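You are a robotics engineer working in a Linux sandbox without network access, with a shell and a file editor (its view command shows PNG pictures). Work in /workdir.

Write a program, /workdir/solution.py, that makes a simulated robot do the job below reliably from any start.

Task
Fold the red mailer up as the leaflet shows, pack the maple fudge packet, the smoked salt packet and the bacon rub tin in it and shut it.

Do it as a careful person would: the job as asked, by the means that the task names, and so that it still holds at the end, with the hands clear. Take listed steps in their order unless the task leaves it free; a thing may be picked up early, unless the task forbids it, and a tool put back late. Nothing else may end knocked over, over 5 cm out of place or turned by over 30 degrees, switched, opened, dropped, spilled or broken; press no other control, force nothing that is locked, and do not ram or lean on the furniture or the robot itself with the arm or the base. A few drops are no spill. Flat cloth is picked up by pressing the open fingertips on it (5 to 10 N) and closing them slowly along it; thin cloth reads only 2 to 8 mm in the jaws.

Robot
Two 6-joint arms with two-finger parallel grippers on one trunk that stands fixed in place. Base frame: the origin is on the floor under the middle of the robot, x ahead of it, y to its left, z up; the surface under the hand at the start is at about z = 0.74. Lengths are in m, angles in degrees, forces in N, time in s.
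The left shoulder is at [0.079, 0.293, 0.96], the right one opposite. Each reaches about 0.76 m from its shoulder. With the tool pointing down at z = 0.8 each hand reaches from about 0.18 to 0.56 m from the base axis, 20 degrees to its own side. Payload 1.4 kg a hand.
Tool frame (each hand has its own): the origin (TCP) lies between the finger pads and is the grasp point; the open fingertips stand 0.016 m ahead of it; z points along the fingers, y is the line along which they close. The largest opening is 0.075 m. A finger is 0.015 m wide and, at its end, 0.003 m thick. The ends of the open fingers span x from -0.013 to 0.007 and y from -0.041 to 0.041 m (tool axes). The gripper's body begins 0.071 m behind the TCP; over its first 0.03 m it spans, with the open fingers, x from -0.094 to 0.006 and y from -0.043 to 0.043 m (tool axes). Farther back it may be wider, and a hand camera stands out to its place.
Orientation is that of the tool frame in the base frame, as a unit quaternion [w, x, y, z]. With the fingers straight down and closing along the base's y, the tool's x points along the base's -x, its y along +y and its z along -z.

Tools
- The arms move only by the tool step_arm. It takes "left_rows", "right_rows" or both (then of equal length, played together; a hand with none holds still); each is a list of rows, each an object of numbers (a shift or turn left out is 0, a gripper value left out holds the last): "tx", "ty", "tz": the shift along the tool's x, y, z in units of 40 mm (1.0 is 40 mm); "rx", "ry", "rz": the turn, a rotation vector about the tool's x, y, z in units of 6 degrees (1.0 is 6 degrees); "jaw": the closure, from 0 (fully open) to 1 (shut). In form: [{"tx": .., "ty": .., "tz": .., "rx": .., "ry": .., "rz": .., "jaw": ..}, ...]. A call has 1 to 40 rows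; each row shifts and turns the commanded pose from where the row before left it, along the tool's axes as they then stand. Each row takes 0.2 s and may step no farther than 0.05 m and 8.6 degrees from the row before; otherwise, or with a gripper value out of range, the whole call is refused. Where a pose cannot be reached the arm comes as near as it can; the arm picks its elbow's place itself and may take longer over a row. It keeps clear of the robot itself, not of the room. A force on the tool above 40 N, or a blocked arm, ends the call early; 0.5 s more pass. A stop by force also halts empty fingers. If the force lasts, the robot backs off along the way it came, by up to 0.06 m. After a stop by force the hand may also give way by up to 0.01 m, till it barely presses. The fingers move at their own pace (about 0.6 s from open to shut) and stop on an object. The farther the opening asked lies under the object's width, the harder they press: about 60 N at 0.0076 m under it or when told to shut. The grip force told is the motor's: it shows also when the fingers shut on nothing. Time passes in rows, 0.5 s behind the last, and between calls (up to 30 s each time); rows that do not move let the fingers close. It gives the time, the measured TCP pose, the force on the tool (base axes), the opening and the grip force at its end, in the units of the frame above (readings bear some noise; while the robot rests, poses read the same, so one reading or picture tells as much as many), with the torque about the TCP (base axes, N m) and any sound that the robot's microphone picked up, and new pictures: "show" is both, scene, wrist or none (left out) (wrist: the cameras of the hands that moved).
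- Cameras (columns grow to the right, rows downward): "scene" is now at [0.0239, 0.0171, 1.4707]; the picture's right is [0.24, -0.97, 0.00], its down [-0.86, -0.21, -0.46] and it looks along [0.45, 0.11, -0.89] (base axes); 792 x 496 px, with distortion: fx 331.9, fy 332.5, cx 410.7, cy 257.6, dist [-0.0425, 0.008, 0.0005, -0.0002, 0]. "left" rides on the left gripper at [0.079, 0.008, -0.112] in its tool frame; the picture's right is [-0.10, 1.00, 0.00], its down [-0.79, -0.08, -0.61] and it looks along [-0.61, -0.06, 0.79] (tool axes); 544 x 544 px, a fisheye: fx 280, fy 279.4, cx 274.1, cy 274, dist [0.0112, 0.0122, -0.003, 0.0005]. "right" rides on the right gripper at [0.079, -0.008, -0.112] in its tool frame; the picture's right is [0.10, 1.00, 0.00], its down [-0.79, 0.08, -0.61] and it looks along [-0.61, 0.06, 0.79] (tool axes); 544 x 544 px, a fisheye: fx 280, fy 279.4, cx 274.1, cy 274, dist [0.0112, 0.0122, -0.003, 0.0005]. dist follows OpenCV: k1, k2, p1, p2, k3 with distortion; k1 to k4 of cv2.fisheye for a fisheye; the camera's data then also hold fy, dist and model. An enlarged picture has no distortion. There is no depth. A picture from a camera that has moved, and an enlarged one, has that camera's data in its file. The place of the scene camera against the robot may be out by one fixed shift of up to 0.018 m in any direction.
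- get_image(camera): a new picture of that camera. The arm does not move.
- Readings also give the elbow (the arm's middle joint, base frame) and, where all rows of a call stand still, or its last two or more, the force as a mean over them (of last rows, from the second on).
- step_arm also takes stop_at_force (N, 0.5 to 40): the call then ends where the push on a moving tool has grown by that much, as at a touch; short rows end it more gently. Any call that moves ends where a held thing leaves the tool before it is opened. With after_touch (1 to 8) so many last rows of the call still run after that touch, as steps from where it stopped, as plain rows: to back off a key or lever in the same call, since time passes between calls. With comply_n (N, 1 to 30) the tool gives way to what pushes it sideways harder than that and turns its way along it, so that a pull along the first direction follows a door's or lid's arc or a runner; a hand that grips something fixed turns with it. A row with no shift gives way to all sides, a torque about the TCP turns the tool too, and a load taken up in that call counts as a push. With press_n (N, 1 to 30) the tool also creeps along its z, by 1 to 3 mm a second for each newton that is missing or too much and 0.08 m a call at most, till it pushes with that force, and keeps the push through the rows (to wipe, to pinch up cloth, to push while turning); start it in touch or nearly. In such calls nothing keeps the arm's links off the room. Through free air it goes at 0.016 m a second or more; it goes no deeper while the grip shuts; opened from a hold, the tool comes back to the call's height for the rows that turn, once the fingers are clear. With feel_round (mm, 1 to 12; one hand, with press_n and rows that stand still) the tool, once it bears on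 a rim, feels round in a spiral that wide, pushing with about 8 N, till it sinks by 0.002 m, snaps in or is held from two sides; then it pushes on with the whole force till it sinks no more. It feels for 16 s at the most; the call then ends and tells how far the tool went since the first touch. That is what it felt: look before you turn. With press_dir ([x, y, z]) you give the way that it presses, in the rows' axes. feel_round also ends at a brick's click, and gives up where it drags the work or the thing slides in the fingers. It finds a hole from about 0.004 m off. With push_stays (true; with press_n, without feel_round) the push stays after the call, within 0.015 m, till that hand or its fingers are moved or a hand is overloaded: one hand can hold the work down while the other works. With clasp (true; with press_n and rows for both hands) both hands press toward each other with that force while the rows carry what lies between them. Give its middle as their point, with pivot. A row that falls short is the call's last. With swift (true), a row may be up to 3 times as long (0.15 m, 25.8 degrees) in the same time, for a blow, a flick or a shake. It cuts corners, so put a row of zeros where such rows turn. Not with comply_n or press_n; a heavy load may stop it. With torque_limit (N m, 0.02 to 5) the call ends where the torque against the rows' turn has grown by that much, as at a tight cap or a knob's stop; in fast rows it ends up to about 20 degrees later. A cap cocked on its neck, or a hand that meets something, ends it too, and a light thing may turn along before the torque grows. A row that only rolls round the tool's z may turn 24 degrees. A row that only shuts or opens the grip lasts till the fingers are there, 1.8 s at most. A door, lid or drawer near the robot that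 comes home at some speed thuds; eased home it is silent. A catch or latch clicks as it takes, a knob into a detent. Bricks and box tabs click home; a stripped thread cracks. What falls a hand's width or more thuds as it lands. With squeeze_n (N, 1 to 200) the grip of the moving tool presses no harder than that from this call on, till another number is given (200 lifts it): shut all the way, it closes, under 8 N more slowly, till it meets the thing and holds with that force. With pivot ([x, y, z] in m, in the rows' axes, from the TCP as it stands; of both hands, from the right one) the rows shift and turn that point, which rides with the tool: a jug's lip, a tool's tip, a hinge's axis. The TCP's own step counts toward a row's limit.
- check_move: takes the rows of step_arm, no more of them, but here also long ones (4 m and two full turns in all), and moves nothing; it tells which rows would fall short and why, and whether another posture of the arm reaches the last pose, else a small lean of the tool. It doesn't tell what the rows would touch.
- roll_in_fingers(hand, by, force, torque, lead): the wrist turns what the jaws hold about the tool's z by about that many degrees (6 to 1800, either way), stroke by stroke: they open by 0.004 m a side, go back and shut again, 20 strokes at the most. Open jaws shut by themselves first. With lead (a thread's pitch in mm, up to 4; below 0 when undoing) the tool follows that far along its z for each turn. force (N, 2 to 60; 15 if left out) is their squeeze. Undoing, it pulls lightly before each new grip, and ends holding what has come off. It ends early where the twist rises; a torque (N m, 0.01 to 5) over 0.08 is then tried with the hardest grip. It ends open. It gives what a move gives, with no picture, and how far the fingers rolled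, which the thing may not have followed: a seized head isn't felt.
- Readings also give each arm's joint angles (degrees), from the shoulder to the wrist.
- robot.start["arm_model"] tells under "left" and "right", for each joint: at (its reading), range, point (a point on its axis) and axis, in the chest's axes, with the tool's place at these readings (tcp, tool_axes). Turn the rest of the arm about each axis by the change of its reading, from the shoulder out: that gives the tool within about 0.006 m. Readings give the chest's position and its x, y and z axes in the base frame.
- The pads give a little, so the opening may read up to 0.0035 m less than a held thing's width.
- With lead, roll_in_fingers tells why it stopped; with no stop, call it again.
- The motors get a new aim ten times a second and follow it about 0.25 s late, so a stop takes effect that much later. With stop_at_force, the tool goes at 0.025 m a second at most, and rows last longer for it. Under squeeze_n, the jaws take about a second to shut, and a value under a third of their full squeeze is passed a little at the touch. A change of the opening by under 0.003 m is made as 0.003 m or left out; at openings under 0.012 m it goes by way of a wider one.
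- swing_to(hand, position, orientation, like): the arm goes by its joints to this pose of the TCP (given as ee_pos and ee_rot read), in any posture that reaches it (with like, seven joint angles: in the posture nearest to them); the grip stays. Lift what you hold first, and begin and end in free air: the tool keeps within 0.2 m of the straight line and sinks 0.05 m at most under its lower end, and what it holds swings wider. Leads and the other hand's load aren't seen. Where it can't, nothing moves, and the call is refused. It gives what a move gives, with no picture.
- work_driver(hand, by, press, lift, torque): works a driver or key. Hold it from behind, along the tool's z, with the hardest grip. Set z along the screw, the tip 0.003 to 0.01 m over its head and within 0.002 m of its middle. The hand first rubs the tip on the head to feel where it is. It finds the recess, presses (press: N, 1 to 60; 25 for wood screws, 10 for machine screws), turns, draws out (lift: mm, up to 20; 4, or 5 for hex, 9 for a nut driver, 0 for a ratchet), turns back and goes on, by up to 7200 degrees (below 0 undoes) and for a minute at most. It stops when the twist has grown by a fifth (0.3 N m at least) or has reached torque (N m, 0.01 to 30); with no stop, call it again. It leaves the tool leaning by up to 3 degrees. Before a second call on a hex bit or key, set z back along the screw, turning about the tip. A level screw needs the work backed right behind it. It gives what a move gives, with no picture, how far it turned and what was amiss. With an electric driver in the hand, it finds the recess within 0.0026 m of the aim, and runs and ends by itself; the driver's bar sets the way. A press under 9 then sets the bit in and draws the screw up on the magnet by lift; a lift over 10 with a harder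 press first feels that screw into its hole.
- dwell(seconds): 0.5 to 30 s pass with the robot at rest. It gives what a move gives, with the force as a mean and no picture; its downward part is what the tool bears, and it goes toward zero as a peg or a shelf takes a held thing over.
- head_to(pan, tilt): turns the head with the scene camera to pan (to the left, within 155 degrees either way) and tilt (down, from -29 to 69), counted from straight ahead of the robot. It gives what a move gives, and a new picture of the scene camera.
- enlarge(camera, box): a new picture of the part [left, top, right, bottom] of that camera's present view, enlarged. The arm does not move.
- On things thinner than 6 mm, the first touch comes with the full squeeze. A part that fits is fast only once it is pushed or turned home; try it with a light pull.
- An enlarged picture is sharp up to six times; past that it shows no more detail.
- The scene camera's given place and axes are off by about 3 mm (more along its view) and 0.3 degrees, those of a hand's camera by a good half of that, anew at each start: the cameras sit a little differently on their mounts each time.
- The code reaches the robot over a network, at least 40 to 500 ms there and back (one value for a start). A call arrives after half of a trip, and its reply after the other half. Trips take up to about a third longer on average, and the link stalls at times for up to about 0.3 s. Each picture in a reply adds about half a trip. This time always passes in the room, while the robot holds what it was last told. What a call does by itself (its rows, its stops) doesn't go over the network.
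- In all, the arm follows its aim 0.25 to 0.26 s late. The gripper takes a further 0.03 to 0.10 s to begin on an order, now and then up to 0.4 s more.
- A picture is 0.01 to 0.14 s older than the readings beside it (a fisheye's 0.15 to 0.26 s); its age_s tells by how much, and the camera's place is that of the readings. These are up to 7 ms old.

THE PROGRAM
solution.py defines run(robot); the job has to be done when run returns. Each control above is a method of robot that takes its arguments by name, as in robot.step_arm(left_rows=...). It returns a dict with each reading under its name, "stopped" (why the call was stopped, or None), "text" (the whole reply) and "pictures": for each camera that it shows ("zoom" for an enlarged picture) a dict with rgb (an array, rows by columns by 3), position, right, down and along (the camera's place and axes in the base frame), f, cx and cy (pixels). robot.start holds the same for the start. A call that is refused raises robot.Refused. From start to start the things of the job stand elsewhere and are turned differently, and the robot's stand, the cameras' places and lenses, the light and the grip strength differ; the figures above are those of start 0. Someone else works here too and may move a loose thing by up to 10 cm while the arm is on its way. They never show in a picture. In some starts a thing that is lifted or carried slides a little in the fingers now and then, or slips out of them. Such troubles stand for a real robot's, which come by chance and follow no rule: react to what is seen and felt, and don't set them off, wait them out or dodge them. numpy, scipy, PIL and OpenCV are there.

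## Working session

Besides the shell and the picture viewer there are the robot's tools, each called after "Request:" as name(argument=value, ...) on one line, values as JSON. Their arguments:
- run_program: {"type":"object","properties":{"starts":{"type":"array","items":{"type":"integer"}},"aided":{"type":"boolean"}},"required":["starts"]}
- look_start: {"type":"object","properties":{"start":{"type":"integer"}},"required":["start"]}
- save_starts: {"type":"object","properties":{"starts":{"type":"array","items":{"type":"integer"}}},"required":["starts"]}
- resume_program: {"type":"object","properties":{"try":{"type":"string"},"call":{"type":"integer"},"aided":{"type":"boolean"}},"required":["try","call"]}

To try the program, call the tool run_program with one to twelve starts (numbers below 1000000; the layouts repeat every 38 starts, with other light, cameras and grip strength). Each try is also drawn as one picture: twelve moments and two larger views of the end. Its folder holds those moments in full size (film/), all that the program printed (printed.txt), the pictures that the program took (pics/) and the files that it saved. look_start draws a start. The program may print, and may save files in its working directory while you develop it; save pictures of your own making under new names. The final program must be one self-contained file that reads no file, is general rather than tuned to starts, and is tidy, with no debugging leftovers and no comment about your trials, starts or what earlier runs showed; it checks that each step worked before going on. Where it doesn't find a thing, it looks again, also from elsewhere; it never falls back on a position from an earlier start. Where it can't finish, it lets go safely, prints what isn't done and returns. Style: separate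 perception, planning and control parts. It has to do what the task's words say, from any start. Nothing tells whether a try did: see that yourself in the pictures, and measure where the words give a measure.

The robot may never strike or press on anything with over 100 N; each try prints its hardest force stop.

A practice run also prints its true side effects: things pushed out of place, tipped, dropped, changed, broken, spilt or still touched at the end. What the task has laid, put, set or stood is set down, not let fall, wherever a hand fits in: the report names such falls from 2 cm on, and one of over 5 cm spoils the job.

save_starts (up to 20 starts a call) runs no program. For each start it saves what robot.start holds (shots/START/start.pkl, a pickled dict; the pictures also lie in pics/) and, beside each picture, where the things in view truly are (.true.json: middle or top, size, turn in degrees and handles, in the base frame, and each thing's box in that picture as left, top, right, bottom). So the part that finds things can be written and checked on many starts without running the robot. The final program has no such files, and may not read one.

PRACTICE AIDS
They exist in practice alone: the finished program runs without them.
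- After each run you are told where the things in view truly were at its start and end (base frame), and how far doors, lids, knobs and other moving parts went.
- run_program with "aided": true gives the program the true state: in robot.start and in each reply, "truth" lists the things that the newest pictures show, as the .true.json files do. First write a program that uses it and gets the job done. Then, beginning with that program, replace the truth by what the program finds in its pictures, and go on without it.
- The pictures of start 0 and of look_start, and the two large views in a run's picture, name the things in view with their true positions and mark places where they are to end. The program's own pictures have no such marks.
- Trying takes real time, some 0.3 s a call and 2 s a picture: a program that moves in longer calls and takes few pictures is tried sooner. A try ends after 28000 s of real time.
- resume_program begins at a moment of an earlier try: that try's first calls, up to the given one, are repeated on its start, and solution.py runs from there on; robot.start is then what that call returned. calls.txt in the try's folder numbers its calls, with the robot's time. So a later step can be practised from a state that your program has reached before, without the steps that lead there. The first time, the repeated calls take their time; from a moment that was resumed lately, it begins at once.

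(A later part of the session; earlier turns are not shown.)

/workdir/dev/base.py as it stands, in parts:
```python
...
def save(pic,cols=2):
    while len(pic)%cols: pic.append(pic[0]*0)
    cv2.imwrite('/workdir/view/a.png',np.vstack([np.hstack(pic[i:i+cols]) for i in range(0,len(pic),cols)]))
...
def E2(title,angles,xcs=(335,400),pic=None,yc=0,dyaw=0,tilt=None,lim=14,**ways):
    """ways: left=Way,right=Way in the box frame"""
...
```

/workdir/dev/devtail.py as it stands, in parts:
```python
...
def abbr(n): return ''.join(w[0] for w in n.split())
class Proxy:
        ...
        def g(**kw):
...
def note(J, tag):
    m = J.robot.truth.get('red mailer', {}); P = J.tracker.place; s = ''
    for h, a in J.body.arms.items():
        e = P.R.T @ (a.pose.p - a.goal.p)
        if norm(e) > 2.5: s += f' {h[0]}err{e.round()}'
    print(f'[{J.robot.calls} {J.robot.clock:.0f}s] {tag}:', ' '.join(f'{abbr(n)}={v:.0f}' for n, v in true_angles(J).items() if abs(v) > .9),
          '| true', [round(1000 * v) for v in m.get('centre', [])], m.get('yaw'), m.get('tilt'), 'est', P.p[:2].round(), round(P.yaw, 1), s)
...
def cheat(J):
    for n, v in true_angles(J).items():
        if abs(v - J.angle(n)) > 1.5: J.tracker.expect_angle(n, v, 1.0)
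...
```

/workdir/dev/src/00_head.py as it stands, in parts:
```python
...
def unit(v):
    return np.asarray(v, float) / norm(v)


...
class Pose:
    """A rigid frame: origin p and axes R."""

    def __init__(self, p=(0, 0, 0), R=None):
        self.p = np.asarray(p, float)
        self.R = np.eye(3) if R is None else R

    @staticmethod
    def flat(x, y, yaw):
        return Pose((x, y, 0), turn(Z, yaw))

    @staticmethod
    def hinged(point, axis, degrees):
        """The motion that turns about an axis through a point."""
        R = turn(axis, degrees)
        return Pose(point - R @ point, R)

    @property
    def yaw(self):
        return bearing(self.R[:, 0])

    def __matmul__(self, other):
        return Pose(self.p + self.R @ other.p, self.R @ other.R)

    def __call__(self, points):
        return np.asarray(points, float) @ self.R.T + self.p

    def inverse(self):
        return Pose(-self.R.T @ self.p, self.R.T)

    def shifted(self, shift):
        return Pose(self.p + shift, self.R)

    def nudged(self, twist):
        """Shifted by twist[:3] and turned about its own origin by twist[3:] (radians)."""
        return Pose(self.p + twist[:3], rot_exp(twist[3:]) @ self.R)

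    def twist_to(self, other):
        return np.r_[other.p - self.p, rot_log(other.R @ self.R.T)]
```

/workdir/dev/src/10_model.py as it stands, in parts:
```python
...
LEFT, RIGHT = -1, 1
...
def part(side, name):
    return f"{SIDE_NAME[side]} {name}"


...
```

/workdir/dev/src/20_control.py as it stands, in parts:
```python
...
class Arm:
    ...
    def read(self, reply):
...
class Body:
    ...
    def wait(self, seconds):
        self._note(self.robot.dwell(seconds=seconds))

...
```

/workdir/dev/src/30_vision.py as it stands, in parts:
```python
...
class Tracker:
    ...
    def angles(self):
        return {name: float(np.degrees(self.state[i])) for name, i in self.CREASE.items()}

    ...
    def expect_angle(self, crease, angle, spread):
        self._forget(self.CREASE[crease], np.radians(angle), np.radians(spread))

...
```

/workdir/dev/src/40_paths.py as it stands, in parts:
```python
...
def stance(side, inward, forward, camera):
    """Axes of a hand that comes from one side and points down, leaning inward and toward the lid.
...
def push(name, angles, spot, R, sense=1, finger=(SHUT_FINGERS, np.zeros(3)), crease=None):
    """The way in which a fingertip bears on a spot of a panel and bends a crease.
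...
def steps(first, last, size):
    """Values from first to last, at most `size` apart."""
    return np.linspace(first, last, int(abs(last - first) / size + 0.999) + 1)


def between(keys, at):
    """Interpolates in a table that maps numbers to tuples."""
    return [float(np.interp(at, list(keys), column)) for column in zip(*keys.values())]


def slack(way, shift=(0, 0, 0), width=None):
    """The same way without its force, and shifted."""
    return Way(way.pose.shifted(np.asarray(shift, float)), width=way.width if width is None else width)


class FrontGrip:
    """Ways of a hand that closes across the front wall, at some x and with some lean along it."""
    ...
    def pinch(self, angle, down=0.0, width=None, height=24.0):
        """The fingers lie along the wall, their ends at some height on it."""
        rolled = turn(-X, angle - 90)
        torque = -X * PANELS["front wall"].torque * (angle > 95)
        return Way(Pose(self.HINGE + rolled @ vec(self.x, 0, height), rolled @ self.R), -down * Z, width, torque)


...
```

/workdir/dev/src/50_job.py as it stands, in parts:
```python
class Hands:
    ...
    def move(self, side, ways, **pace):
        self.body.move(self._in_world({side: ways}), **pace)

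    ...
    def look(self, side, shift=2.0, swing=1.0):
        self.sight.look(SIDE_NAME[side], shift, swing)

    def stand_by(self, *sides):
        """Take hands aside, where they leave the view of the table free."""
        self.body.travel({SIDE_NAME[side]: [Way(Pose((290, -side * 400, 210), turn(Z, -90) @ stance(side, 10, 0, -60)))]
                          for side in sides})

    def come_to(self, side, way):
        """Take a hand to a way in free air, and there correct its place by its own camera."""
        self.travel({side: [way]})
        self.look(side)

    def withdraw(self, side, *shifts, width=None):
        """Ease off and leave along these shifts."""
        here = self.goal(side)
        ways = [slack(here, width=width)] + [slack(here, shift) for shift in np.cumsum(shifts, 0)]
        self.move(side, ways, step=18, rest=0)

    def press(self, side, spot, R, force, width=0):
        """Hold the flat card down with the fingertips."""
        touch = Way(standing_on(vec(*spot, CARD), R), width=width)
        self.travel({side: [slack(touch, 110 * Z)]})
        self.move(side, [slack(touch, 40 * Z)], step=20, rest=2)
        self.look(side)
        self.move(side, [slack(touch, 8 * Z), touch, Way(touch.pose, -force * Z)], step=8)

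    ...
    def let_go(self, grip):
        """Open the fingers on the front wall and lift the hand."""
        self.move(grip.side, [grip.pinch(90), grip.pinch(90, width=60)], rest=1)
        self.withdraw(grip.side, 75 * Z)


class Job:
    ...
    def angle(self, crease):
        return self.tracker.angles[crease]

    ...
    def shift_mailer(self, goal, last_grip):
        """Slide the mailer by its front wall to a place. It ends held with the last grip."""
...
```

```bash
cd /workdir/dev; cat devtail.py stages.py build.sh base.py geom.py sheet.py d1.py t2.py
```

```text
# ---------------------------------------------------------------- development harness
import os, sys, pickle, time, re, traceback
np.set_printoptions(precision=1, suppress=True, linewidth=200)
def variant(): return int(re.search(r'start(\d+)', os.path.basename(os.getcwd())).group(1)) // 38
def abbr(n): return ''.join(w[0] for w in n.split())
class Proxy:
    def __init__(s, robot):
        s._r, s.start, s.Refused, s.calls, s.truth, s.clock = robot, robot.start, robot.Refused, 0, {}, 0
        s._see(robot.start)
    def _see(s, r):
        s.clock = r.get('clock', s.clock)
        for t in r.get('truth', []): s.truth[t['name'].replace('red mailer ', '')] = t
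    def __getattr__(s, n):
        f = getattr(s._r, n)
        def g(**kw):
            s.calls += 1; r = f(**kw); s._see(r)
            for l in r['text'].split('\n'):
                if re.search('sound|heard|leant|click|thud', l): print('   TEXT', s.calls, l[:200])
            if r.get('stopped'): print('   STOPPED', s.calls, r['stopped'])
            if n in ('get_image', 'enlarge') and JOB:
                J = JOB[0]
                pickle.dump(dict(camera=kw['camera'], data=list(r['pictures'].values())[0], state=state_of(J), truth=dict(s.truth)), open(f'p{s.calls:03d}.pkl', 'wb'))
            return r
        return g
JOB = []
def state_of(J):
    o = dict(state=J.tracker.state.copy(), cover=J.tracker.cover.copy(), arms={}, calls=J.robot.calls, extra=getattr(J, 'memory', {}))
    for h, a in J.body.arms.items():
        o['arms'][h] = {k: ((v.p, v.R) if isinstance(v, Pose) else v) for k, v in vars(a).items() if k != 'chain'}
    return o
def set_state(J, o):
    J.tracker.state, J.tracker.cover, J.robot.calls, J.memory = o['state'], o['cover'], o['calls'], o['extra']
    for h, a in J.body.arms.items():
        for k, v in o['arms'][h].items(): setattr(a, k, Pose(*v) if isinstance(v, tuple) else v)
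def true_angles(J): return {n: t['now'] for n, t in J.robot.truth.items() if n in PANELS and 'now' in t}
def note(J, tag):
    m = J.robot.truth.get('red mailer', {}); P = J.tracker.place; s = ''
    for h, a in J.body.arms.items():
        e = P.R.T @ (a.pose.p - a.goal.p)
        if norm(e) > 2.5: s += f' {h[0]}err{e.round()}'
    print(f'[{J.robot.calls} {J.robot.clock:.0f}s] {tag}:', ' '.join(f'{abbr(n)}={v:.0f}' for n, v in true_angles(J).items() if abs(v) > .9),
          '| true', [round(1000 * v) for v in m.get('centre', [])], m.get('yaw'), m.get('tilt'), 'est', P.p[:2].round(), round(P.yaw, 1), s)
Job.note = note
def cheat(J):
    for n, v in true_angles(J).items():
        if abs(v - J.angle(n)) > 1.5: J.tracker.expect_angle(n, v, 1.0)
_fit = Tracker.fit
def fit(s, p):
    t = time.process_time(); r = _fit(s, p)
    if r < .7: print('   fit', JOB[0].robot.calls, p.camera, round(r, 2))
    return r
Tracker.fit = fit
_solve = Arm.solve
def solve(s, pose, q=None):
    q, m = _solve(s, pose, q)
    if m > 3 and sys._getframe(1).f_code.co_name.startswith('rows'): print('   MISS', s.name, round(m), pose.p.round(), np.degrees(q).round())
    return q, m
Arm.solve = solve
def checkpoint(J, name):
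    pickle.dump(dict(state_of(J), start={k: v for k, v in J.first.items() if k != 'pictures'}, overview=J.sight.overview.data, truth=J.robot.truth), open(f'c_{name}.pkl', 'wb'))
    print('=== checkpoint', name, 'call', J.robot.calls)
def run(robot):
    sys.stdout = open('log.txt', 'w', buffering=1)
    robot = Proxy(robot); stages = list(STAGES)
    if RESUME:
        o = pickle.load(open(f'/workdir/runs/{RESUME[0]}/c_{RESUME[1]}.pkl', 'rb')); robot.start = o['start']; robot.truth = o['truth']
    J = Job(robot); J.first = robot.start; JOB.append(J)
    if RESUME:
        set_state(J, o); J.sight.overview = Picture('scene', o['overview'])
        stages = stages[[f.__name__ for f in stages].index(RESUME[1]) + 1:]
    try:
        for f in stages:
            f(J); checkpoint(J, f.__name__)
            if f.__name__ == STOP: break
    except Exception: traceback.print_exc(file=sys.stdout)
    note(J, 'end')
def s_raise(J): J.survey(); J.raise_front_wall()
def s_front(J):
    J.shift_mailer(Pose.flat(400,0,-112),J.MAIN_GRIP); J.crease_front_wall()
def s_start(J): J.start_back_wall(); J.note('started')
def s_lift(J): J.lift_back_wall(); J.note('lift done')
def s_back(J):
    J.crease_back_wall(); J.hands.stand_by(LEFT,RIGHT); J.sight.look('scene'); J.note(f"done {J.angle('front wall'):.0f} {J.angle('back wall'):.0f}")
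STAGES=[s_raise,s_front,s_start,s_lift,s_back]
#!/bin/bash
# build.sh [RUN STAGE|- ] [STOP] : development build
cd /workdir/dev
{ cat src/*.py; cat devtail.py ${STAGEFILE:-stages.py}
if [ -n "$1" ] && [ "$1" != - ]; then echo "RESUME=('$1','$2')"; grep "checkpoint $2 " ../runs/$1/log.txt >&2; else echo RESUME=None; fi; echo "STOP='$3'"; } > ../solution.py
python -m py_compile ../solution.py
import pickle,glob
for f in ('00_head','10_model','20_control'): exec(open(f'/workdir/dev/src/{f}.py').read())
exec(open('/workdir/dev/geom.py').read())
np.set_printoptions(precision=1,suppress=True,linewidth=200)
START=pickle.load(open('/workdir/shots/17/start.pkl','rb'));ARMS={h:Arm(h,START) for h in HANDS}
def pointing(lx,ly,cam):
    z=unit([np.tan(np.radians(lx)),np.tan(np.radians(ly)),-1]);x=vec(cos(cam),sin(cam),0);x=unit(x-Z*(x@z)/z[2]);return np.stack([x,cross(z,x),z],1)
def ev(title,xc,angles,yc=0,yaw=-90,pic=None,**hands):
    box=Pose.flat(xc,yc,yaw);qs={};ws={};s=title+': '
    for h,(p,R,w) in hands.items():
        qs[h],m=ARMS[h].solve(box@Pose(p,R));ws[h]=w;s+=f'{h[0]} {np.degrees(qs[h]).round().astype(int)}'+(f' MISS {m:.0f} ' if m>1 else ' ')
    o=clear(ARMS,qs,ws,box,angles);print(s,' '.join(f'{k}={v:.0f}' for k,v in o.items() if v<(100 if k=='hands' else 12)))
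    if pic is not None: pic.append(draw(ARMS,qs,ws,box,angles,title))
def save(pic,cols=2):
    while len(pic)%cols: pic.append(pic[0]*0)
    cv2.imwrite('/workdir/view/a.png',np.vstack([np.hstack(pic[i:i+cols]) for i in range(0,len(pic),cols)]))
for f in sorted(glob.glob('/workdir/dev/src/3*.py')): exec(open(f).read())
import json
def truth_of(n):
    o={}
    for f in glob.glob(f'/workdir/shots/{n}/pics/*.true.json'):
        j=json.load(open(f))
        for t in (j if isinstance(j,list) else j['things']): o[t['name']]=t
    return o
def overlay(tr,pic):
    e=Edges(pic,tr.panel_places(),tr.spheres());o=pic.data['rgb'][...,::-1].copy()
    if len(e.points):
        off,f=e.find(pic,np.full(len(e.points),3.))
        for p,g,r in zip(e.pixels,f,e.on_red): cv2.circle(o,tuple(p.round().astype(int).tolist()),1,((255,255,0) if r else (0,255,0)) if g else (255,0,0),-1)
    return o

exec(open('/workdir/dev/src/40_paths.py').read())
def E2(title,angles,xcs=(335,400),pic=None,yc=0,dyaw=0,tilt=None,lim=14,**ways):
    """ways: left=Way,right=Way in the box frame"""
    s=title+':'
    for xc in xcs:
        box=Pose.flat(xc,yc,-90+dyaw);qs={};ws={};s+=f'  [{xc}]'
        for h,w in ways.items():
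            w=w.seen_from(box);qs[h]=ARMS[h].solve(w.pose)[0];ws[h]=w.width or 0;w.width=ws[h];s+=f' {h[0]}{ARMS[h].ease([w],-99):.0f}'
        b=box if tilt is None else box@tilt
        o=clear(ARMS,qs,ws,b,angles,tipfree=12);s+=' '+' '.join(f'{k}={v:.0f}' for k,v in o.items() if v<(40 if k in('hands','arms') else lim) and 'lim' not in k)
    print(s)
    if pic is not None: pic.append(draw(ARMS,qs,ws,b,angles,title))
import itertools
def S2(title,options,cases,hand,xcs=(335,410),dyaw=0,touch=(),top=5,yc=0):
    """cases(*option) -> list of (angles, Way, other Way or None); maximise the least margin"""
    res=[];oth='left' if hand=='right' else 'right'
    for opt in itertools.product(*options):
        worst=(99,'');cut=res[top-1][0] if len(res)>=top else -99
        for xc in xcs:
            box=Pose.flat(xc,yc,-90+dyaw)
            for i,(A,w,o) in enumerate(cases(*opt)):
                w=w.seen_from(box);w.width=w.width or 0;worst=min(worst,(ARMS[hand].ease([w],-99),f'{i}ease'))
                if worst[0]<cut: break
                qs={hand:ARMS[hand].solve(w.pose)[0]};ws={hand:w.width}
                if o: qs[oth]=ARMS[oth].solve(box@o.pose)[0];ws[oth]=o.width or 0
                for k,v in clear(ARMS,qs,ws,box,A,tipfree=16).items():
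                    if k=='hands': v=(v-8)*.8
                    elif k=='arms': v=v*.8+5
                    elif k[0]!=hand[0] or 'lim' in k: continue
                    elif k[2:] in touch: v=v*4+20
                    worst=min(worst,(v,f'{i}{k}'))
                if worst[0]<cut: break
            if worst[0]<cut: break
        res.append((worst[0],opt,worst[1]));res.sort(key=lambda t:-t[0])
    print(title,' | '.join(f'{s} {v:.0f} {k}' for v,s,k in res[:top]),flush=True)
# offline clearance tool; exec'd after the source parts
from scipy.spatial import cKDTree, ConvexHull
def hull_pts(V,ds=5):
    V=np.array(V,float);h=ConvexHull(V);o=[]
    for a,b,c in V[h.simplices]:
        n=int(max(norm(b-a),norm(c-a),norm(c-b))/ds)+1
        i,j=np.mgrid[0:n+1,0:n+1];m=i+j<=n;o.append(a+np.outer(i[m]/n,b-a)+np.outer(j[m]/n,c-a))
    P=np.vstack(o);return P[np.unique((P/ (ds*.7)).round().astype(int),axis=0,return_index=True)[1]]
def boxv(x,y,z): return [(a,b,c) for a in x for b in y for c in z]
_lv=[(0,-5.5,3),(-27,-28,7),(-60,-56,19),(-84,-92,25)]
_FV=[[(x,y,z) for z,x0,t in _lv[i:i+2] for x in (x0,6.5) for y in (0,t)] for i in range(3)]
_F=np.vstack([hull_pts(v,3 if i==0 else 5) for i,v in enumerate(_FV)])
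_cyl=[(-44+30*cos(a),30*sin(a),z) for a in range(0,360,30) for z in (-116,-216)]
_BV=[boxv((-94,6),(-43,43),(-116,-87)),_cyl,boxv((-14,76),(-10,10),(-143,-133)),boxv((74,104),(-16,16),(-155,-124))]
_B=np.vstack([hull_pts(v,7) for v in _BV])
def hand_cloud(T,w):
    return T(np.vstack([(_F+[0,w/2,0])*[1,s,1] for s in(1,-1)])),T(_B)
def sph(c,r,n=150):
    i=np.arange(n)+.5;p=np.arccos(1-2*i/n);t=np.pi*(1+5**.5)*i;return c+r*np.c_[np.cos(t)*np.sin(p),np.sin(t)*np.sin(p),np.cos(p)]
def arm_cloud(ch,q):
    T,P,A=ch.links(q);o=[]
    for a,b,r in ((P[4],P[4]+30*A[4]*np.sign((P[4]-P[5])@A[4]),36),(P[1],P[2],40),(P[2],P[3],36),(P[3],P[4],36),(P[4],P[5],34)):
        for s in np.linspace(0,1,int(norm(b-a)/20)+2): o.append(sph(a+(b-a)*s,r,60))
    return np.vstack(o)
def panel_dist(P,name,M):
    L=M.inverse()(P);O=PANELS[name].outline[:,:2];a=O;b=np.roll(O,-1,0);d=b-a
    t=np.clip(((L[:,None,:2]-a)*d).sum(2)/(d*d).sum(1),0,1);e=np.linalg.norm(L[:,None,:2]-a-t[...,None]*d,axis=2).min(1)
    ins=(((a[:,1]>L[:,None,1])!=(b[:,1]>L[:,None,1]))&(L[:,None,0]<a[:,0]+(L[:,None,1]-a[:,1])*d[:,0]/(d[:,1]+1e-9))).sum(1)%2==1
    return np.hypot(e*~ins,L[:,2]-1.3)-1.3
def short(n): return ''.join(w[0] for w in n.split()) if ' ' in n else n
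def clear(arms,qs,ws,box,angles,tipfree=22):
    """returns dict of clearances"""
    o={};cl={};al={};M=fold(angles)
    for h,q in qs.items():
        ch=arms[h].chain;T=ch.forward(q)[0];F,B=hand_cloud(T,ws[h]);A=arm_cloud(ch,q);cl[h]=np.vstack([F,B,A]);al[h]=A
        far=np.vstack([F[T.inverse()(F)[:,2]<-tipfree],B,A]);o[h[0]+':table']=far[:,2].min()
        near=far[(far[:,2]<260)&(np.abs(far[:,:2]-box.p[:2]).max(1)<330)]
        for n in PANELS:
            Mn=box@M[n];c=Mn(PANELS[n].outline);m=((near>c.min(0)-25)&(near<c.max(0)+25)).all(1)
            if m.any(): o[h[0]+':'+short(n)]=panel_dist(near[m],n,Mn).min()
        o[h[0]+':lim']=np.degrees(np.minimum(q-ch.limits[:,0],ch.limits[:,1]-q)).min()
    if len(cl)==2:
        d=lambda a,b:cKDTree(a).query(b,distance_upper_bound=150)[0].min()
        o['hands']=d(cl['left'],cl['right']); o['arms']=d(al['left'],al['right'])-55
    return o
def draw(arms,qs,ws,box,angles,title='',views=((-25,35),(90,5)),size=330,scale=.62):
    M=fold(angles);ims=[]
    for az,el in views:
        f=vec(cos(el)*cos(az),cos(el)*sin(az),-sin(el));r=unit(cross(f,Z));d=cross(f,r);c=box.p+[0,0,110]
        pr=lambda P:np.c_[(P-c)@r*scale+size/2,(P-c)@d*scale+size/2];items=[]
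        for n,p in PANELS.items():
            P=(box@M[n])(p.outline);k=.55+.45*abs((box@M[n]).R[:,2]@unit(vec(-.4,.3,.8)));items.append(((P@f).mean()+(300 if P[:,2].max()<4 else 0),pr(P),(50*k,50*k,230*k)))
        for h,q in qs.items():
            ch=arms[h].chain;T,Pj,_=ch.links(q);col=(150,90,40) if h=='left' else (40,130,60)
            for V in [(np.array(v)+[0,ws[h]/2,0])*[1,s,1] for v in _FV for s in(1,-1)]+_BV:
                P=T(V);items.append(((P@f).mean(),cv2.convexHull(pr(P).astype('f4'))[:,0],col))
            for i in(2,3,4):
                P=np.vstack([sph(Pj[i],35,40),sph(Pj[i+1],35,40)]);items.append(((P@f).mean(),cv2.convexHull(pr(P).astype('f4'))[:,0],tuple(x+70 for x in col)))
        im=np.full((size,size,3),235,np.uint8)
        for _,u,col in sorted(items,key=lambda t:-t[0]):
            u=u.round().astype(np.int32);cv2.fillPoly(im,[u],col);cv2.polylines(im,[u],True,(0,0,0))
        ims.append(im)
    im=np.hstack(ims);cv2.putText(im,title,(3,14),0,.5,(0,0,0));return im
import cv2,numpy as np,glob,sys
# usage: sheet.py run pattern [cols] [scale] [first] [last]
d=sorted(glob.glob(f'runs/{sys.argv[1]}*'))[-1]; fs=sorted(glob.glob(d+'/pics/*'+sys.argv[2]+'*.png'))
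cols=int(sys.argv[3]) if len(sys.argv)>3 else 4; sc=float(sys.argv[4]) if len(sys.argv)>4 else .5
if len(sys.argv)>5: fs=fs[int(sys.argv[5]):int(sys.argv[6]) if len(sys.argv)>6 else None]
ims=[]
for f in fs:
    im=cv2.resize(cv2.imread(f),None,fx=sc,fy=sc,interpolation=cv2.INTER_AREA); cv2.putText(im,f.split('/')[-1][:-4],(3,14),0,.5,(0,255,255),1); ims.append(im)
H=max(i.shape[0] for i in ims);Wd=max(i.shape[1] for i in ims); rows=-(-len(ims)//cols)
o=np.zeros((rows*H,cols*Wd,3),np.uint8)
for k,i in enumerate(ims): o[k//cols*H:k//cols*H+i.shape[0],k%cols*Wd:k%cols*Wd+i.shape[1]]=i
cv2.imwrite('view/a.png',o); print(d,len(fs))
exec(open('/workdir/dev/base.py').read())
import sys
for f in sorted(glob.glob(f'/workdir/runs/{sys.argv[1]}/p*.pkl')):
    o=pickle.load(open(f,'rb'));s=o['state']['state'];A=o['state']['arms']
    print(f[-7:-4],o['camera'][0],s[:2],'sc',s[19:22],'L',np.degrees(s[25:31]),'R',np.degrees(s[43:49]),'| lag', np.degrees(A['right']['aim_q']-A['right']['q']))
exec(open('/workdir/dev/base.py').read())
for n in range(38):
    t=truth_of(n); m=t['red mailer']; P=Pose.flat(m['centre'][0]*1000,m['centre'][1]*1000,m['yaw'])
    it=[(k.split()[1],np.array(t[k]['centre'][:2])*1000) if k in t else (k.split()[1],None) for k in ('maple fudge packet','smoked salt packet','bacon rub tin')]
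    print(n,P.p[:2].round().astype(int),'dyaw',int(wrap(m['yaw']+90)),'edge',P(vec(0,-119,0))[:2].round().astype(int),' '.join(f'{a}{b.round().astype(int) if b is not None else None}' for a,b in it))
```

```bash
cd /workdir; cat runs/031_start17/log.txt | tail -40; ls runs/031_start17 runs/031_start17/film; cat runs/031_start17/calls.txt | tail -20
```

```text
[8 12s] bite 0.1:  | true [456, 2, 741] -93.0 0 est [474.   0.] -93.0  rerr[-0. -4. -2.]
[15 27s] bite 9.2: fw=9 | true [458, 2, 742] -93.0 0 est [474.   1.] -93.3  rerr[ 4. -1. -2.]
[23 47s] bite 24.9: fw=24 | true [465, -1, 742] -93.0 0 est [480.  -0.] -93.1  lerr[ 2. -2.  0.] rerr[ 4.  1. -2.]
[31 68s] bite 62.8: fw=62 | true [466, -2, 742] -94.0 0 est [483.  -2.] -93.7  lerr[ 2. -2.  0.] rerr[0. 3. 2.]
=== checkpoint s_raise call 32
[37 78s] carried 1 32 4: fw=89 | true [384, 2, 742] -112.0 0 est [400.   0.] -112.0  lerr[ 2. -2.  1.] rerr[-5.  2.  4.]
[38 82s] overbent: rfe=-9 lfe=-9 fw=142 bw=1 | true [384, 2, 743] -112.0 1 est [400.   0.] -112.0  lerr[ 2. -2.  1.] rerr[-3.  5.  5.]
=== checkpoint s_front call 40
[45 106s] tipped: rfe=-5 lfe=-5 fw=84 low=4 lbe=1 bw=33 llw=1 | true [386, -1, 773] -111.0 33 est [388.   5.] -109.1  lerr[ -4. -10.  -4.] rerr[-2. 10.  3.]
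[50 121s] started: rfe=-5 lfe=-5 fw=86 lbe=1 bw=10 llw=1 | true [369, 0, 752] -109.0 10 est [388.   5.] -109.1  lerr[-3. -1. -4.] rerr[-3.  6.  3.]
=== checkpoint s_start call 50
Traceback (most recent call last):
  File "solution.py", line 1299, in run
    f(J); checkpoint(J, f.__name__)
    ~^^^
  File "solution.py", line 1307, in s_lift
    def s_lift(J): J.lift_back_wall(); J.note('lift done')
                   ~~~~~~~~~~~~~~~~^^
  File "solution.py", line 1186, in lift_back_wall
    hands.press(LEFT, (-45, -4), stance(LEFT, 15, 15, 0), 18)
    ~~~~~~~~~~~^^^^^^^^^^^^^^^^^^^^^^^^^^^^^^^^^^^^^^^^^^^^^^
  File "solution.py", line 1071, in press
    self.move(side, [slack(touch, 40 * Z)], step=20, rest=2)
    ~~~~~~~~~^^^^^^^^^^^^^^^^^^^^^^^^^^^^^^^^^^^^^^^^^^^^^^^
  File "solution.py", line 1039, in move
    self.body.move(self._in_world({side: ways}), **pace)
    ~~~~~~~~~~~~~~^^^^^^^^^^^^^^^^^^^^^^^^^^^^^^^^^^^^^^
  File "solution.py", line 466, in move
    self._play(rows, rest, **options)
    ~~~~~~~~~~^^^^^^^^^^^^^^^^^^^^^^^
  File "solution.py", line 492, in _play
    raise Blocked(f"the {hand} hand fell short")
<run_path>.Blocked: the left hand fell short
[52 124s] end: rfe=-5 lfe=-5 fw=86 lbe=1 bw=10 llw=1 | true [369, 0, 752] -109.0 10 est [388.   5.] -109.1  rerr[ 20. -17.  -6.]
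runs/031_start17:
c_s_front.pkl
c_s_raise.pkl
c_s_start.pkl
calls.txt
film
film.png
log.txt
p003.pkl
p004.pkl
p006.pkl
p008.pkl
p015.pkl
p023.pkl
p031.pkl
p034.pkl
p043.pkl
pics
printed.txt
solution.py

runs/031_start17/film:
00_0s.png
01_5s.png
02_12s.png
03_26s.png
04_38s.png
05_52s.png
06_58s.png
07_71s.png
08_91s.png
09_106s.png
10_112s.png
11_124s.png
33 70.8 s step_arm
34 70.9 s get_image
35 73.5 s step_arm
36 75.7 s step_arm
37 78.3 s step_arm
38 82.5 s step_arm
39 91.1 s dwell
40 94.3 s step_arm
41 97.9 s step_arm
42 99.7 s step_arm
43 99.8 s get_image
44 102.9 s step_arm
45 105.5 s step_arm
46 112.1 s dwell
47 113.7 s step_arm
48 116.9 s step_arm
49 118.9 s step_arm
50 120.7 s step_arm
51 123.1 s step_arm
52 123.9 s step_arm
```

View /workdir/start0/pics/000_scene.png

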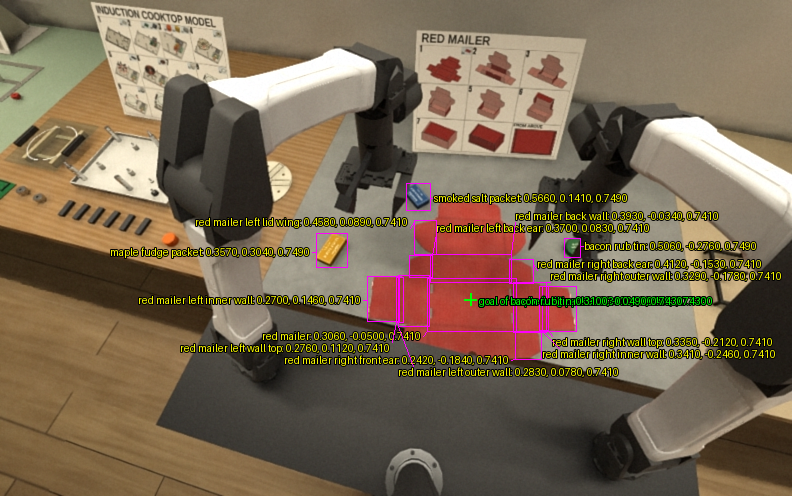

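```bash
cd /workdir/dev; python - <<'E'
s=open('src/50_job.py').read()
s=s.replace('''    def press(self, side, spot, R, force, width=0):''','''    def press(self, side, spot, R, force, width=0, look=True):''')
s=s.replace('''        self.move(side, [slack(touch, 40 * Z)], step=20, rest=2)
        self.look(side)
''','''        self.move(side, [slack(touch, 40 * Z)], step=20, rest=2)
        if look:
            self.look(side)
''')
s=s.replace('''        hands.press(LEFT, (-45, -4), stance(LEFT, 15, 15, 0), 18)
''','''        hands.stand_by(RIGHT)
        hands.press(LEFT, (-45, -4), stance(LEFT, 15, 15, 0), 18, look=False)
        self.sight.look("scene", 12, 4)
''')
open('src/50_job.py','w').write(s)
E
./build.sh 031_start17 s_start
```

```text
=== checkpoint s_start call 50
```

Request:
resume_program(try="031_start17", call=50, aided=true)

```text
start 17: the program ran to its end; ended at 205 s after 31 calls; force stops 0; side effects: none; picture: runs/032_start17/film.png
truly, at the start (base frame, m): red mailer middle [0.456, 0.002, 0.741], turned -93.0 degrees; maple fudge packet middle [0.568, 0.217, 0.749], turned 133.0 degrees; red mailer inside top [0.46, 0.002, 0.743], turned -93.0 degrees; smoked salt packet middle [0.448, 0.338, 0.749], turned -59.0 degrees; bacon rub tin middle [0.681, -0.278, 0.749], turned 152.0 degrees; red mailer right front ear middle [0.364, -0.114, 0.741], turned to -0.0 degrees (shut 90.0, open 0.0); red mailer left front ear middle [0.375, 0.126, 0.741], turned to -0.0 degrees (shut 90.0, open 0.0); red mailer left inner wall middle [0.465, 0.201, 0.741], turned to 0.0 degrees (shut 90.0, open 0.0); red mailer left wall top middle [0.464, 0.167, 0.741], turned to 0.0 degrees (shut 90.0, open 0.0); red mailer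 front wall middle [0.369, 0.006, 0.741], turned to 0.0 degrees (shut 90.0, open 0.0); red mailer right outer wall middle [0.45, -0.128, 0.741], turned to -0.0 degrees (shut 90.0, open 0.0); red mailer right wall top middle [0.449, -0.163, 0.741], turned to 0.0 degrees (shut 90.0, open 0.0); red mailer left outer wall middle [0.462, 0.132, 0.741], turned to -0.0 degrees (shut 90.0, open 0.0); red mailer right inner wall middle [0.447, -0.197, 0.741], turned to 0.0 degrees (shut 90.0, open 0.0); red mailer right back ear middle [0.537, -0.122, 0.741], turned to 0.0 degrees (shut 90.0, open 0.0); red mailer left back ear middle [0.548, 0.118, 0.741], turned to 0.0 degrees (shut 90.0, open 0.0)
truly, at the end (base frame, m): red mailer middle [0.37, 0.0, 0.742], turned -108.0 degrees; maple fudge packet middle [0.571, 0.219, 0.749], turned 130.0 degrees; red mailer inside top [0.374, -0.001, 0.743], turned -108.0 degrees; smoked salt packet middle [0.448, 0.338, 0.749], turned -59.0 degrees; bacon rub tin middle [0.681, -0.278, 0.749], turned 152.0 degrees; red mailer right inner wall middle [0.308, -0.189, 0.742], turned to -0.0 degrees (shut 90.0, open 0.0); red mailer right lid wing middle [0.393, -0.123, 0.859], turned to 8.0 degrees (shut 90.0, open 0.0); copper coil middle [0.379, 0.619, 0.757], turned -90.0 degrees; coil rest middle [0.379, 0.619, 0.747], turned -90.0 degrees; red mailer left front ear middle [0.347, 0.134, 0.771], turned to -5.1 degrees (shut 90.0, open 0.0); red mailer right wall top middle [0.318, -0.156, 0.742], turned to 0.0 degrees (shut 90.0, open 0.0); red mailer left inner wall middle [0.432, 0.19, 0.742], turned to 0.6 degrees (shut 90.0, open 0.0); large drip ring middle [0.379, -0.624, 0.746], turned -90.0 degrees; red mailer right back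 ear middle [0.39, -0.132, 0.771], turned to -0.9 degrees (shut 90.0, open 0.0); red mailer left wall top middle [0.421, 0.157, 0.742], turned to -0.6 degrees (shut 90.0, open 0.0); red mailer right outer wall middle [0.329, -0.123, 0.742], turned to 0.0 degrees (shut 90.0, open 0.0)
truly, parts that move: red mailer right front ear turns from 90 (shut) to 0 (open) degrees: -0 at the start, -16.7 to 0.1 on the way, -5.1 at the end; red mailer left front ear turns from 90 (shut) to 0 (open) degrees: -0 at the start, -16.7 to -0 on the way, -5.1 at the end; red mailer left inner wall turns from 90 (shut) to 0 (open) degrees: 0 at the start, 0 to 0.6 on the way, 0.6 at the end; red mailer left wall top turns from 90 (shut) to 0 (open) degrees: 0 at the start, -0.6 to 0 on the way, -0.6 at the end; red mailer front wall turns from 90 (shut) to 0 (open) degrees: 0 at the start, 0 to 143.9 on the way, 81.2 at the end; red mailer right outer wall turns from 90 (shut) to 0 (open) degrees: -0 at the start, -0 to 0.5 on the way, 0 at the end; red mailer right wall top turns from 90 (shut) to 0 (open) degrees: 0 at the start, 0 to 0 on the way, 0 at the end; red mailer left outer wall turns from 90 (shut) to 0 (open) degrees: -0 at the start, -0 to 4.2 on the way, 0 at the end
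```

```bash
cd /workdir; cat $(ls -d runs/* | tail -1)/log.txt | tail -30
```

```text
[57 135s] wedge 10.9: rfe=-5 lfe=-5 fw=85 lbe=1 bw=11 llw=1 | true [368, 0, 741] -109.0 0 est [386.  -2.] -108.7  lerr[ -3. -12.  -3.] rerr[2. 3. 4.]
[59 144s] lifted: rfe=-5 lfe=-5 fw=85 lbe=1 bw=79 rlw=25 l=6 llw=1 | true [370, 0, 741] -108.0 0 est [386.  -2.] -108.7  lerr[ -4. -12.  -3.] rerr[ 1. -3. -6.]
[63 160s] lift done: rfe=-5 lfe=-5 fw=85 lbe=1 bw=40 rlw=12 llw=1 | true [370, 0, 742] -108.0 0 est [386.  -2.] -108.7  lerr[-2.  5.  1.] rerr[-0. -1. -5.]
=== checkpoint s_lift call 63
   fit 66 left 0.46
   fit 68 left 0.46
   MISS right 4 [ 610. -122.  144.] [ 4. 80.  8. 75. 48. 34.]
   fit 71 right 0.04
   fit 73 right 0.02
[75 184s] pushed: rfe=-5 lfe=-5 fw=84 lbe=-5 bw=139 rlw=6 l=23 llw=1 tf=1 | true [370, 0, 741] -108.0 0 est [389.  -1.] -108.3  lerr[-1. -8. -6.] rerr[  5. -13.  -1.]
[81 204s] done 94 88: rfe=-5 lfe=-5 fw=81 bw=83 rlw=8 l=9 tf=1 | true [370, 0, 742] -108.0 0 est [387.  -1.] -108.4  rerr[-3. -2.  0.]
=== checkpoint s_back call 81
[81 204s] end: rfe=-5 lfe=-5 fw=81 bw=83 rlw=8 l=9 tf=1 | true [370, 0, 742] -108.0 0 est [387.  -1.] -108.4  rerr[-3. -2.  0.]
```

View /workdir/runs/032_start17/film.png

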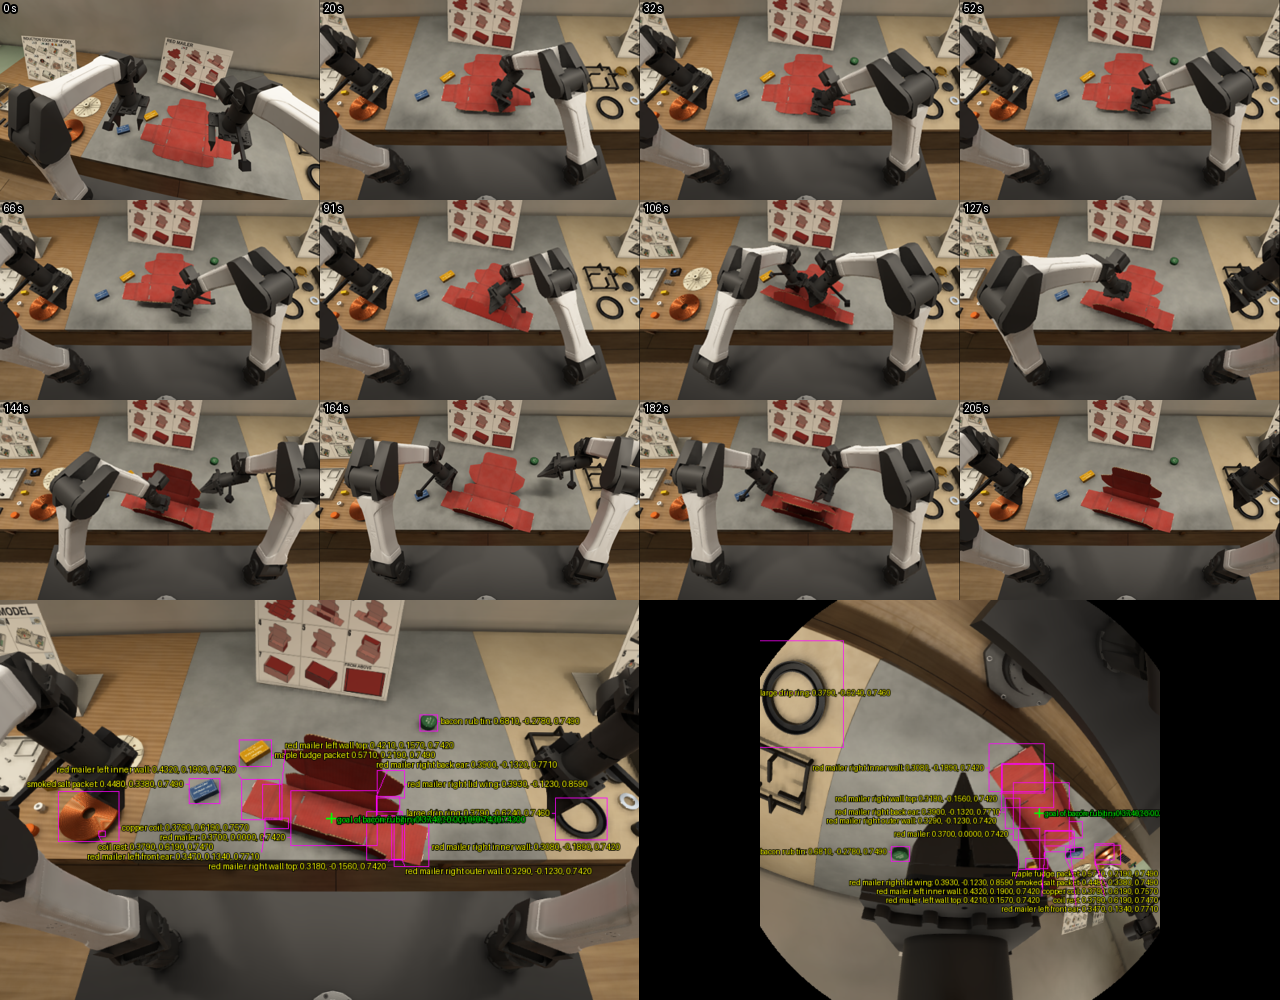

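```bash
cd /workdir/dev; cat >> src/40_paths.py <<'E'
def ear_way(side, wall, angles, angle):
    """The shut fingers swing an ear inward."""
    name, toward = part(side, f"{wall} ear"), 1 if wall == "back" else -1
    lean = between({90: (55, 25, 20), 125: (35, 28, 10)}, angle) if wall == "back" else (30, 0, 0)
    return push(name, {**angles, name: angle}, (side * 137, toward * 92), stance(side, *lean))


E
cat > k5.py <<'E'
exec(open('/workdir/dev/base.py').read())
pic=[]
for wall in ('back','front'):
  for a in (0,45,90,125,162):
    A={'front wall':88,'back wall':84,'lid':8,'right lid wing':8}
    if wall=='front': A['right back ear']=95
    w=ear_way(RIGHT,wall,A,a);A[f'right {wall} ear']=a
    E2(f'{wall} {a}',A,(350,410),pic if a in (0,162) else None,right=w,left=FrontGrip(LEFT,-50,32,LEFT).pinch(88,10,2))
save(pic)
E
OMP_NUM_THREADS=1 python k5.py
```

```text
back 0:  [350] r10 l11 r:rbe=-0 r:rlw=8 l:fw=-0 l:lfe=11  [410] r26 l24 r:rbe=-0 r:rlw=8 l:fw=-0 l:lfe=11
back 45:  [350] r1 l11 r:rbe=3 l:fw=-0 l:lfe=11  [410] r16 l24 r:rbe=3 l:fw=-0 l:lfe=11
back 90:  [350] r-3 l11 r:rbe=7 l:fw=-0 l:lfe=11  [410] r12 l24 r:rbe=7 l:fw=-0 l:lfe=11
back 125:  [350] r3 l11 r:rbe=6 l:fw=-0 l:lfe=11  [410] r16 l24 r:rbe=6 l:fw=-0 l:lfe=11
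back 162:  [350] r10 l11 r:rbe=6 r:rlw=8 l:fw=-0 l:lfe=11 hands=37 arms=29  [410] r23 l24 r:rbe=6 r:rlw=8 l:fw=-0 l:lfe=11 hands=37 arms=38
front 0:  [350] r3 l11 r:rfe=0 l:fw=-0 l:lfe=11  [410] r18 l24 r:rfe=0 l:fw=-0 l:lfe=11
front 45:  [350] r11 l11 r:rfe=1 l:fw=-0 l:lfe=11  [410] r26 l24 r:rfe=1 l:fw=-0 l:lfe=11
front 90:  [350] r18 l11 r:rfe=1 l:fw=-0 l:lfe=11  [410] r30 l24 r:rfe=1 l:fw=-0 l:lfe=11
front 125:  [350] r20 l11 r:tf=-1 r:rfe=2 l:fw=-0 l:lfe=11  [410] r30 l24 r:tf=3 r:rfe=2 l:fw=-0 l:lfe=11
front 162:  [350] r18 l11 r:fw=9 r:tf=9 r:rfe=1 l:fw=-0 l:lfe=11 hands=36 arms=17  [410] r30 l24 r:fw=9 r:tf=5 r:rfe=1 l:fw=-0 l:lfe=11 hands=36 arms=27
```

View /workdir/view/a.png

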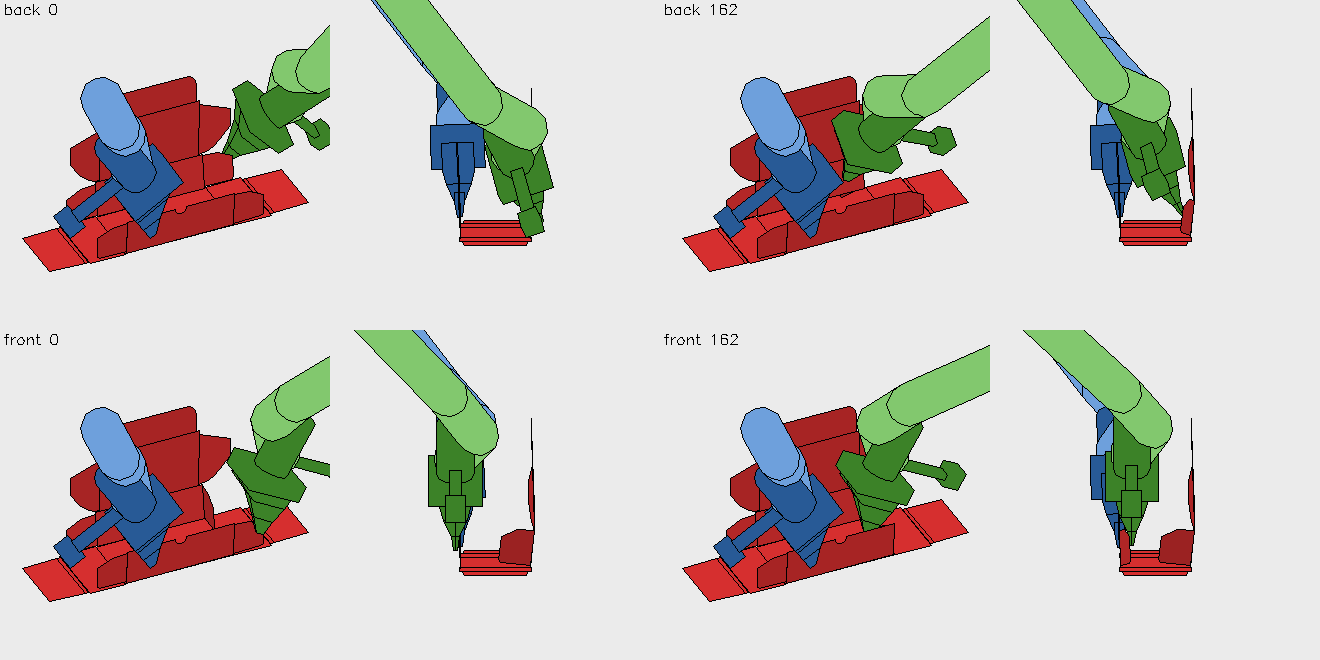

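```bash
cd /workdir/dev; python - <<'E'
s=open('src/40_paths.py').read()
s=s.replace('''    lean = between({90: (55, 25, 20), 125: (35, 28, 10)}, angle) if wall == "back" else (30, 0, 0)
    return push(name, {**angles, name: angle}, (side * 137, toward * 92), stance(side, *lean))
''','''    leans = {"back": {90: (55, 25, 20), 125: (35, 28, 10)},
             "front": {30: (30, 0, 0), 90: (30, 9, 0), 130: (30, 9, 0), 160: (30, 4, 0)}}
    R = stance(side, *between(leans[wall], angle))
    return push(name, {**angles, name: angle}, (side * 137, toward * 92), R)
''')
open('src/40_paths.py','w').write(s)
s=open('src/50_job.py').read()
s=s.rstrip()+'''

    @staticmethod
    def holder(side):
        """The grip by which the other hand holds the mailer while one side is worked on."""
        return FrontGrip(-side, -side * 50, 32, -side)

    def fold_ear(self, side, wall, last=162):
        hands, name = self.hands, part(side, f"{wall} ear")
        first = self.angle(name)

        def way(angle):
            return ear_way(side, wall, self.tracker.angles, angle)

        begin = slack(way(first), -12 * unit(way(first).force), 0)
        aside = side * 45 * X if wall == "back" else side * 15 * X + 50 * Z
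        hands.come_to(side, slack(begin, aside + 30 * Z))
        begin = slack(way(first), -12 * unit(way(first).force), 0)
        hands.move(side, [slack(begin, aside), begin] + [way(angle) for angle in steps(first, last, 10)], step=10, rest=2)
        self.note(f"{name} pushed")
        self.body.wait(4)
        hands.move(side, [slack(way(angle)) for angle in steps(last, 70, 20)], step=16, rest=0)
        hands.withdraw(side, side * 40 * X + 20 * Z, 60 * Z)
        self.tracker.expect_angle(name, 92, 8)
        self.note(f"{name} done")
'''
open('src/50_job.py','w').write(s)
s=open('stages.py').read()
s=s.replace("STAGES=[s_raise,s_front,s_start,s_lift,s_back]","""def s_square(J):
    cheat(J); J.shift_mailer(Pose.flat(410,0,-90),J.holder(RIGHT)); J.hands.move(LEFT,[J.holder(RIGHT).pinch(88,10)],rest=2); J.note('held')
def s_ears_r(J):
    J.fold_ear(RIGHT,'back'); J.fold_ear(RIGHT,'front'); J.hands.stand_by(RIGHT); J.hands.let_go(J.holder(RIGHT)); J.hands.stand_by(LEFT); J.sight.look('scene'); J.note(est(J))
def s_ears_l(J):
    cheat(J); g=J.holder(LEFT); J.hands.pinch(g); J.hands.move(RIGHT,[g.pinch(88,10)],rest=2)
    J.fold_ear(LEFT,'back'); J.fold_ear(LEFT,'front'); J.hands.stand_by(LEFT); J.sight.look('scene'); J.note(est(J))
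def est(J): return 'EST '+' '.join(f'{abbr(n)}={v:.0f}' for n,v in J.tracker.angles.items() if abs(v)>2)
STAGES=[s_raise,s_front,s_start,s_lift,s_back,s_square,s_ears_r,s_ears_l]""")
open('stages.py','w').write(s)
E
./build.sh 032_start17 s_back
```

```text
=== checkpoint s_back call 81
```

Request:
resume_program(try="032_start17", call=81, aided=true)

```text
start 17: the program ran to its end; ended at 331 s after 45 calls; force stops 0; side effects: gift box front is still touched; picture: runs/033_start17/film.png
truly, at the start (base frame, m): red mailer middle [0.456, 0.002, 0.741], turned -93.0 degrees; maple fudge packet middle [0.568, 0.217, 0.749], turned 133.0 degrees; red mailer inside top [0.46, 0.002, 0.743], turned -93.0 degrees; smoked salt packet middle [0.448, 0.338, 0.749], turned -59.0 degrees; bacon rub tin middle [0.681, -0.278, 0.749], turned 152.0 degrees; red mailer right front ear middle [0.364, -0.114, 0.741], turned to -0.0 degrees (shut 90.0, open 0.0); red mailer left front ear middle [0.375, 0.126, 0.741], turned to -0.0 degrees (shut 90.0, open 0.0); red mailer left inner wall middle [0.465, 0.201, 0.741], turned to 0.0 degrees (shut 90.0, open 0.0); red mailer left wall top middle [0.464, 0.167, 0.741], turned to 0.0 degrees (shut 90.0, open 0.0); red mailer front wall middle [0.369, 0.006, 0.741], turned to 0.0 degrees (shut 90.0, open 0.0); red mailer right outer wall middle [0.45, -0.128, 0.741], turned to -0.0 degrees (shut 90.0, open 0.0); red mailer right wall top middle [0.449, -0.163, 0.741], turned to 0.0 degrees (shut 90.0, open 0.0); red mailer left outer wall middle [0.462, 0.132, 0.741], turned to -0.0 degrees (shut 90.0, open 0.0); red mailer right inner wall middle [0.447, -0.197, 0.741], turned to 0.0 degrees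 (shut 90.0, open 0.0); red mailer right back ear middle [0.537, -0.122, 0.741], turned to 0.0 degrees (shut 90.0, open 0.0); red mailer left back ear middle [0.548, 0.118, 0.741], turned to 0.0 degrees (shut 90.0, open 0.0)
truly, at the end (base frame, m): red mailer middle [0.394, 0.0, 0.741], turned -91.0 degrees; maple fudge packet middle [0.571, 0.219, 0.749], turned 130.0 degrees; red mailer inside top [0.398, 0.0, 0.743], turned -91.0 degrees; smoked salt packet middle [0.448, 0.338, 0.749], turned -59.0 degrees; bacon rub tin middle [0.681, -0.278, 0.749], turned 152.0 degrees; red mailer right front ear middle [0.359, -0.089, 0.773], turned to 100.7 degrees (shut 90.0, open 0.0); red mailer front wall middle [0.336, 0.001, 0.773], turned to 87.6 degrees (shut 90.0, open 0.0); red mailer right outer wall middle [0.391, -0.13, 0.742], turned to 0.3 degrees (shut 90.0, open 0.0); red mailer right wall top middle [0.39, -0.165, 0.742], turned to -0.0 degrees (shut 90.0, open 0.0); red mailer right back ear middle [0.474, -0.115, 0.764], turned to 41.9 degrees (shut 90.0, open 0.0); red mailer back wall middle [0.481, -0.002, 0.748], turned to 11.9 degrees (shut 90.0, open 0.0); red mailer right inner wall middle [0.39, -0.199, 0.742], turned to -0.0 degrees (shut 90.0, open 0.0); red mailer left front ear middle [0.337, 0.121, 0.772], turned to -5.0 degrees (shut 90.0, open 0.0); red mailer left outer wall middle [0.397, 0.13, 0.742], turned to 0.1 degrees (shut 90.0, open 0.0); red mailer left back ear middle [0.477, 0.093, 0.772], turned to 90.0 degrees (shut 90.0, open 0.0); red mailer left wall top middle [0.398, 0.165, 0.742], turned to -0.5 degrees (shut 90.0, open 0.0)
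truly, parts that move: red mailer right front ear turns from 90 (shut) to 0 (open) degrees: -0 at the start, -5.2 to 172 on the way, 100.7 at the end; red mailer left front ear turns from 90 (shut) to 0 (open) degrees: -0 at the start, -5.2 to -0 on the way, -5 at the end; red mailer left inner wall turns from 90 (shut) to 0 (open) degrees: 0 at the start, 0 to 0.6 on the way, 0.5 at the end; red mailer left wall top turns from 90 (shut) to 0 (open) degrees: 0 at the start, -0.6 to 0 on the way, -0.5 at the end; red mailer front wall turns from 90 (shut) to 0 (open) degrees: 0 at the start, 0 to 90.3 on the way, 87.6 at the end; red mailer right outer wall turns from 90 (shut) to 0 (open) degrees: -0 at the start, -0 to 0.4 on the way, 0.3 at the end; red mailer right wall top turns from 90 (shut) to 0 (open) degrees: 0 at the start, 0 to 0 on the way, -0 at the end; red mailer left outer wall turns from 90 (shut) to 0 (open) degrees: -0 at the start, -0 to 0.7 on the way, 0.1 at the end
```

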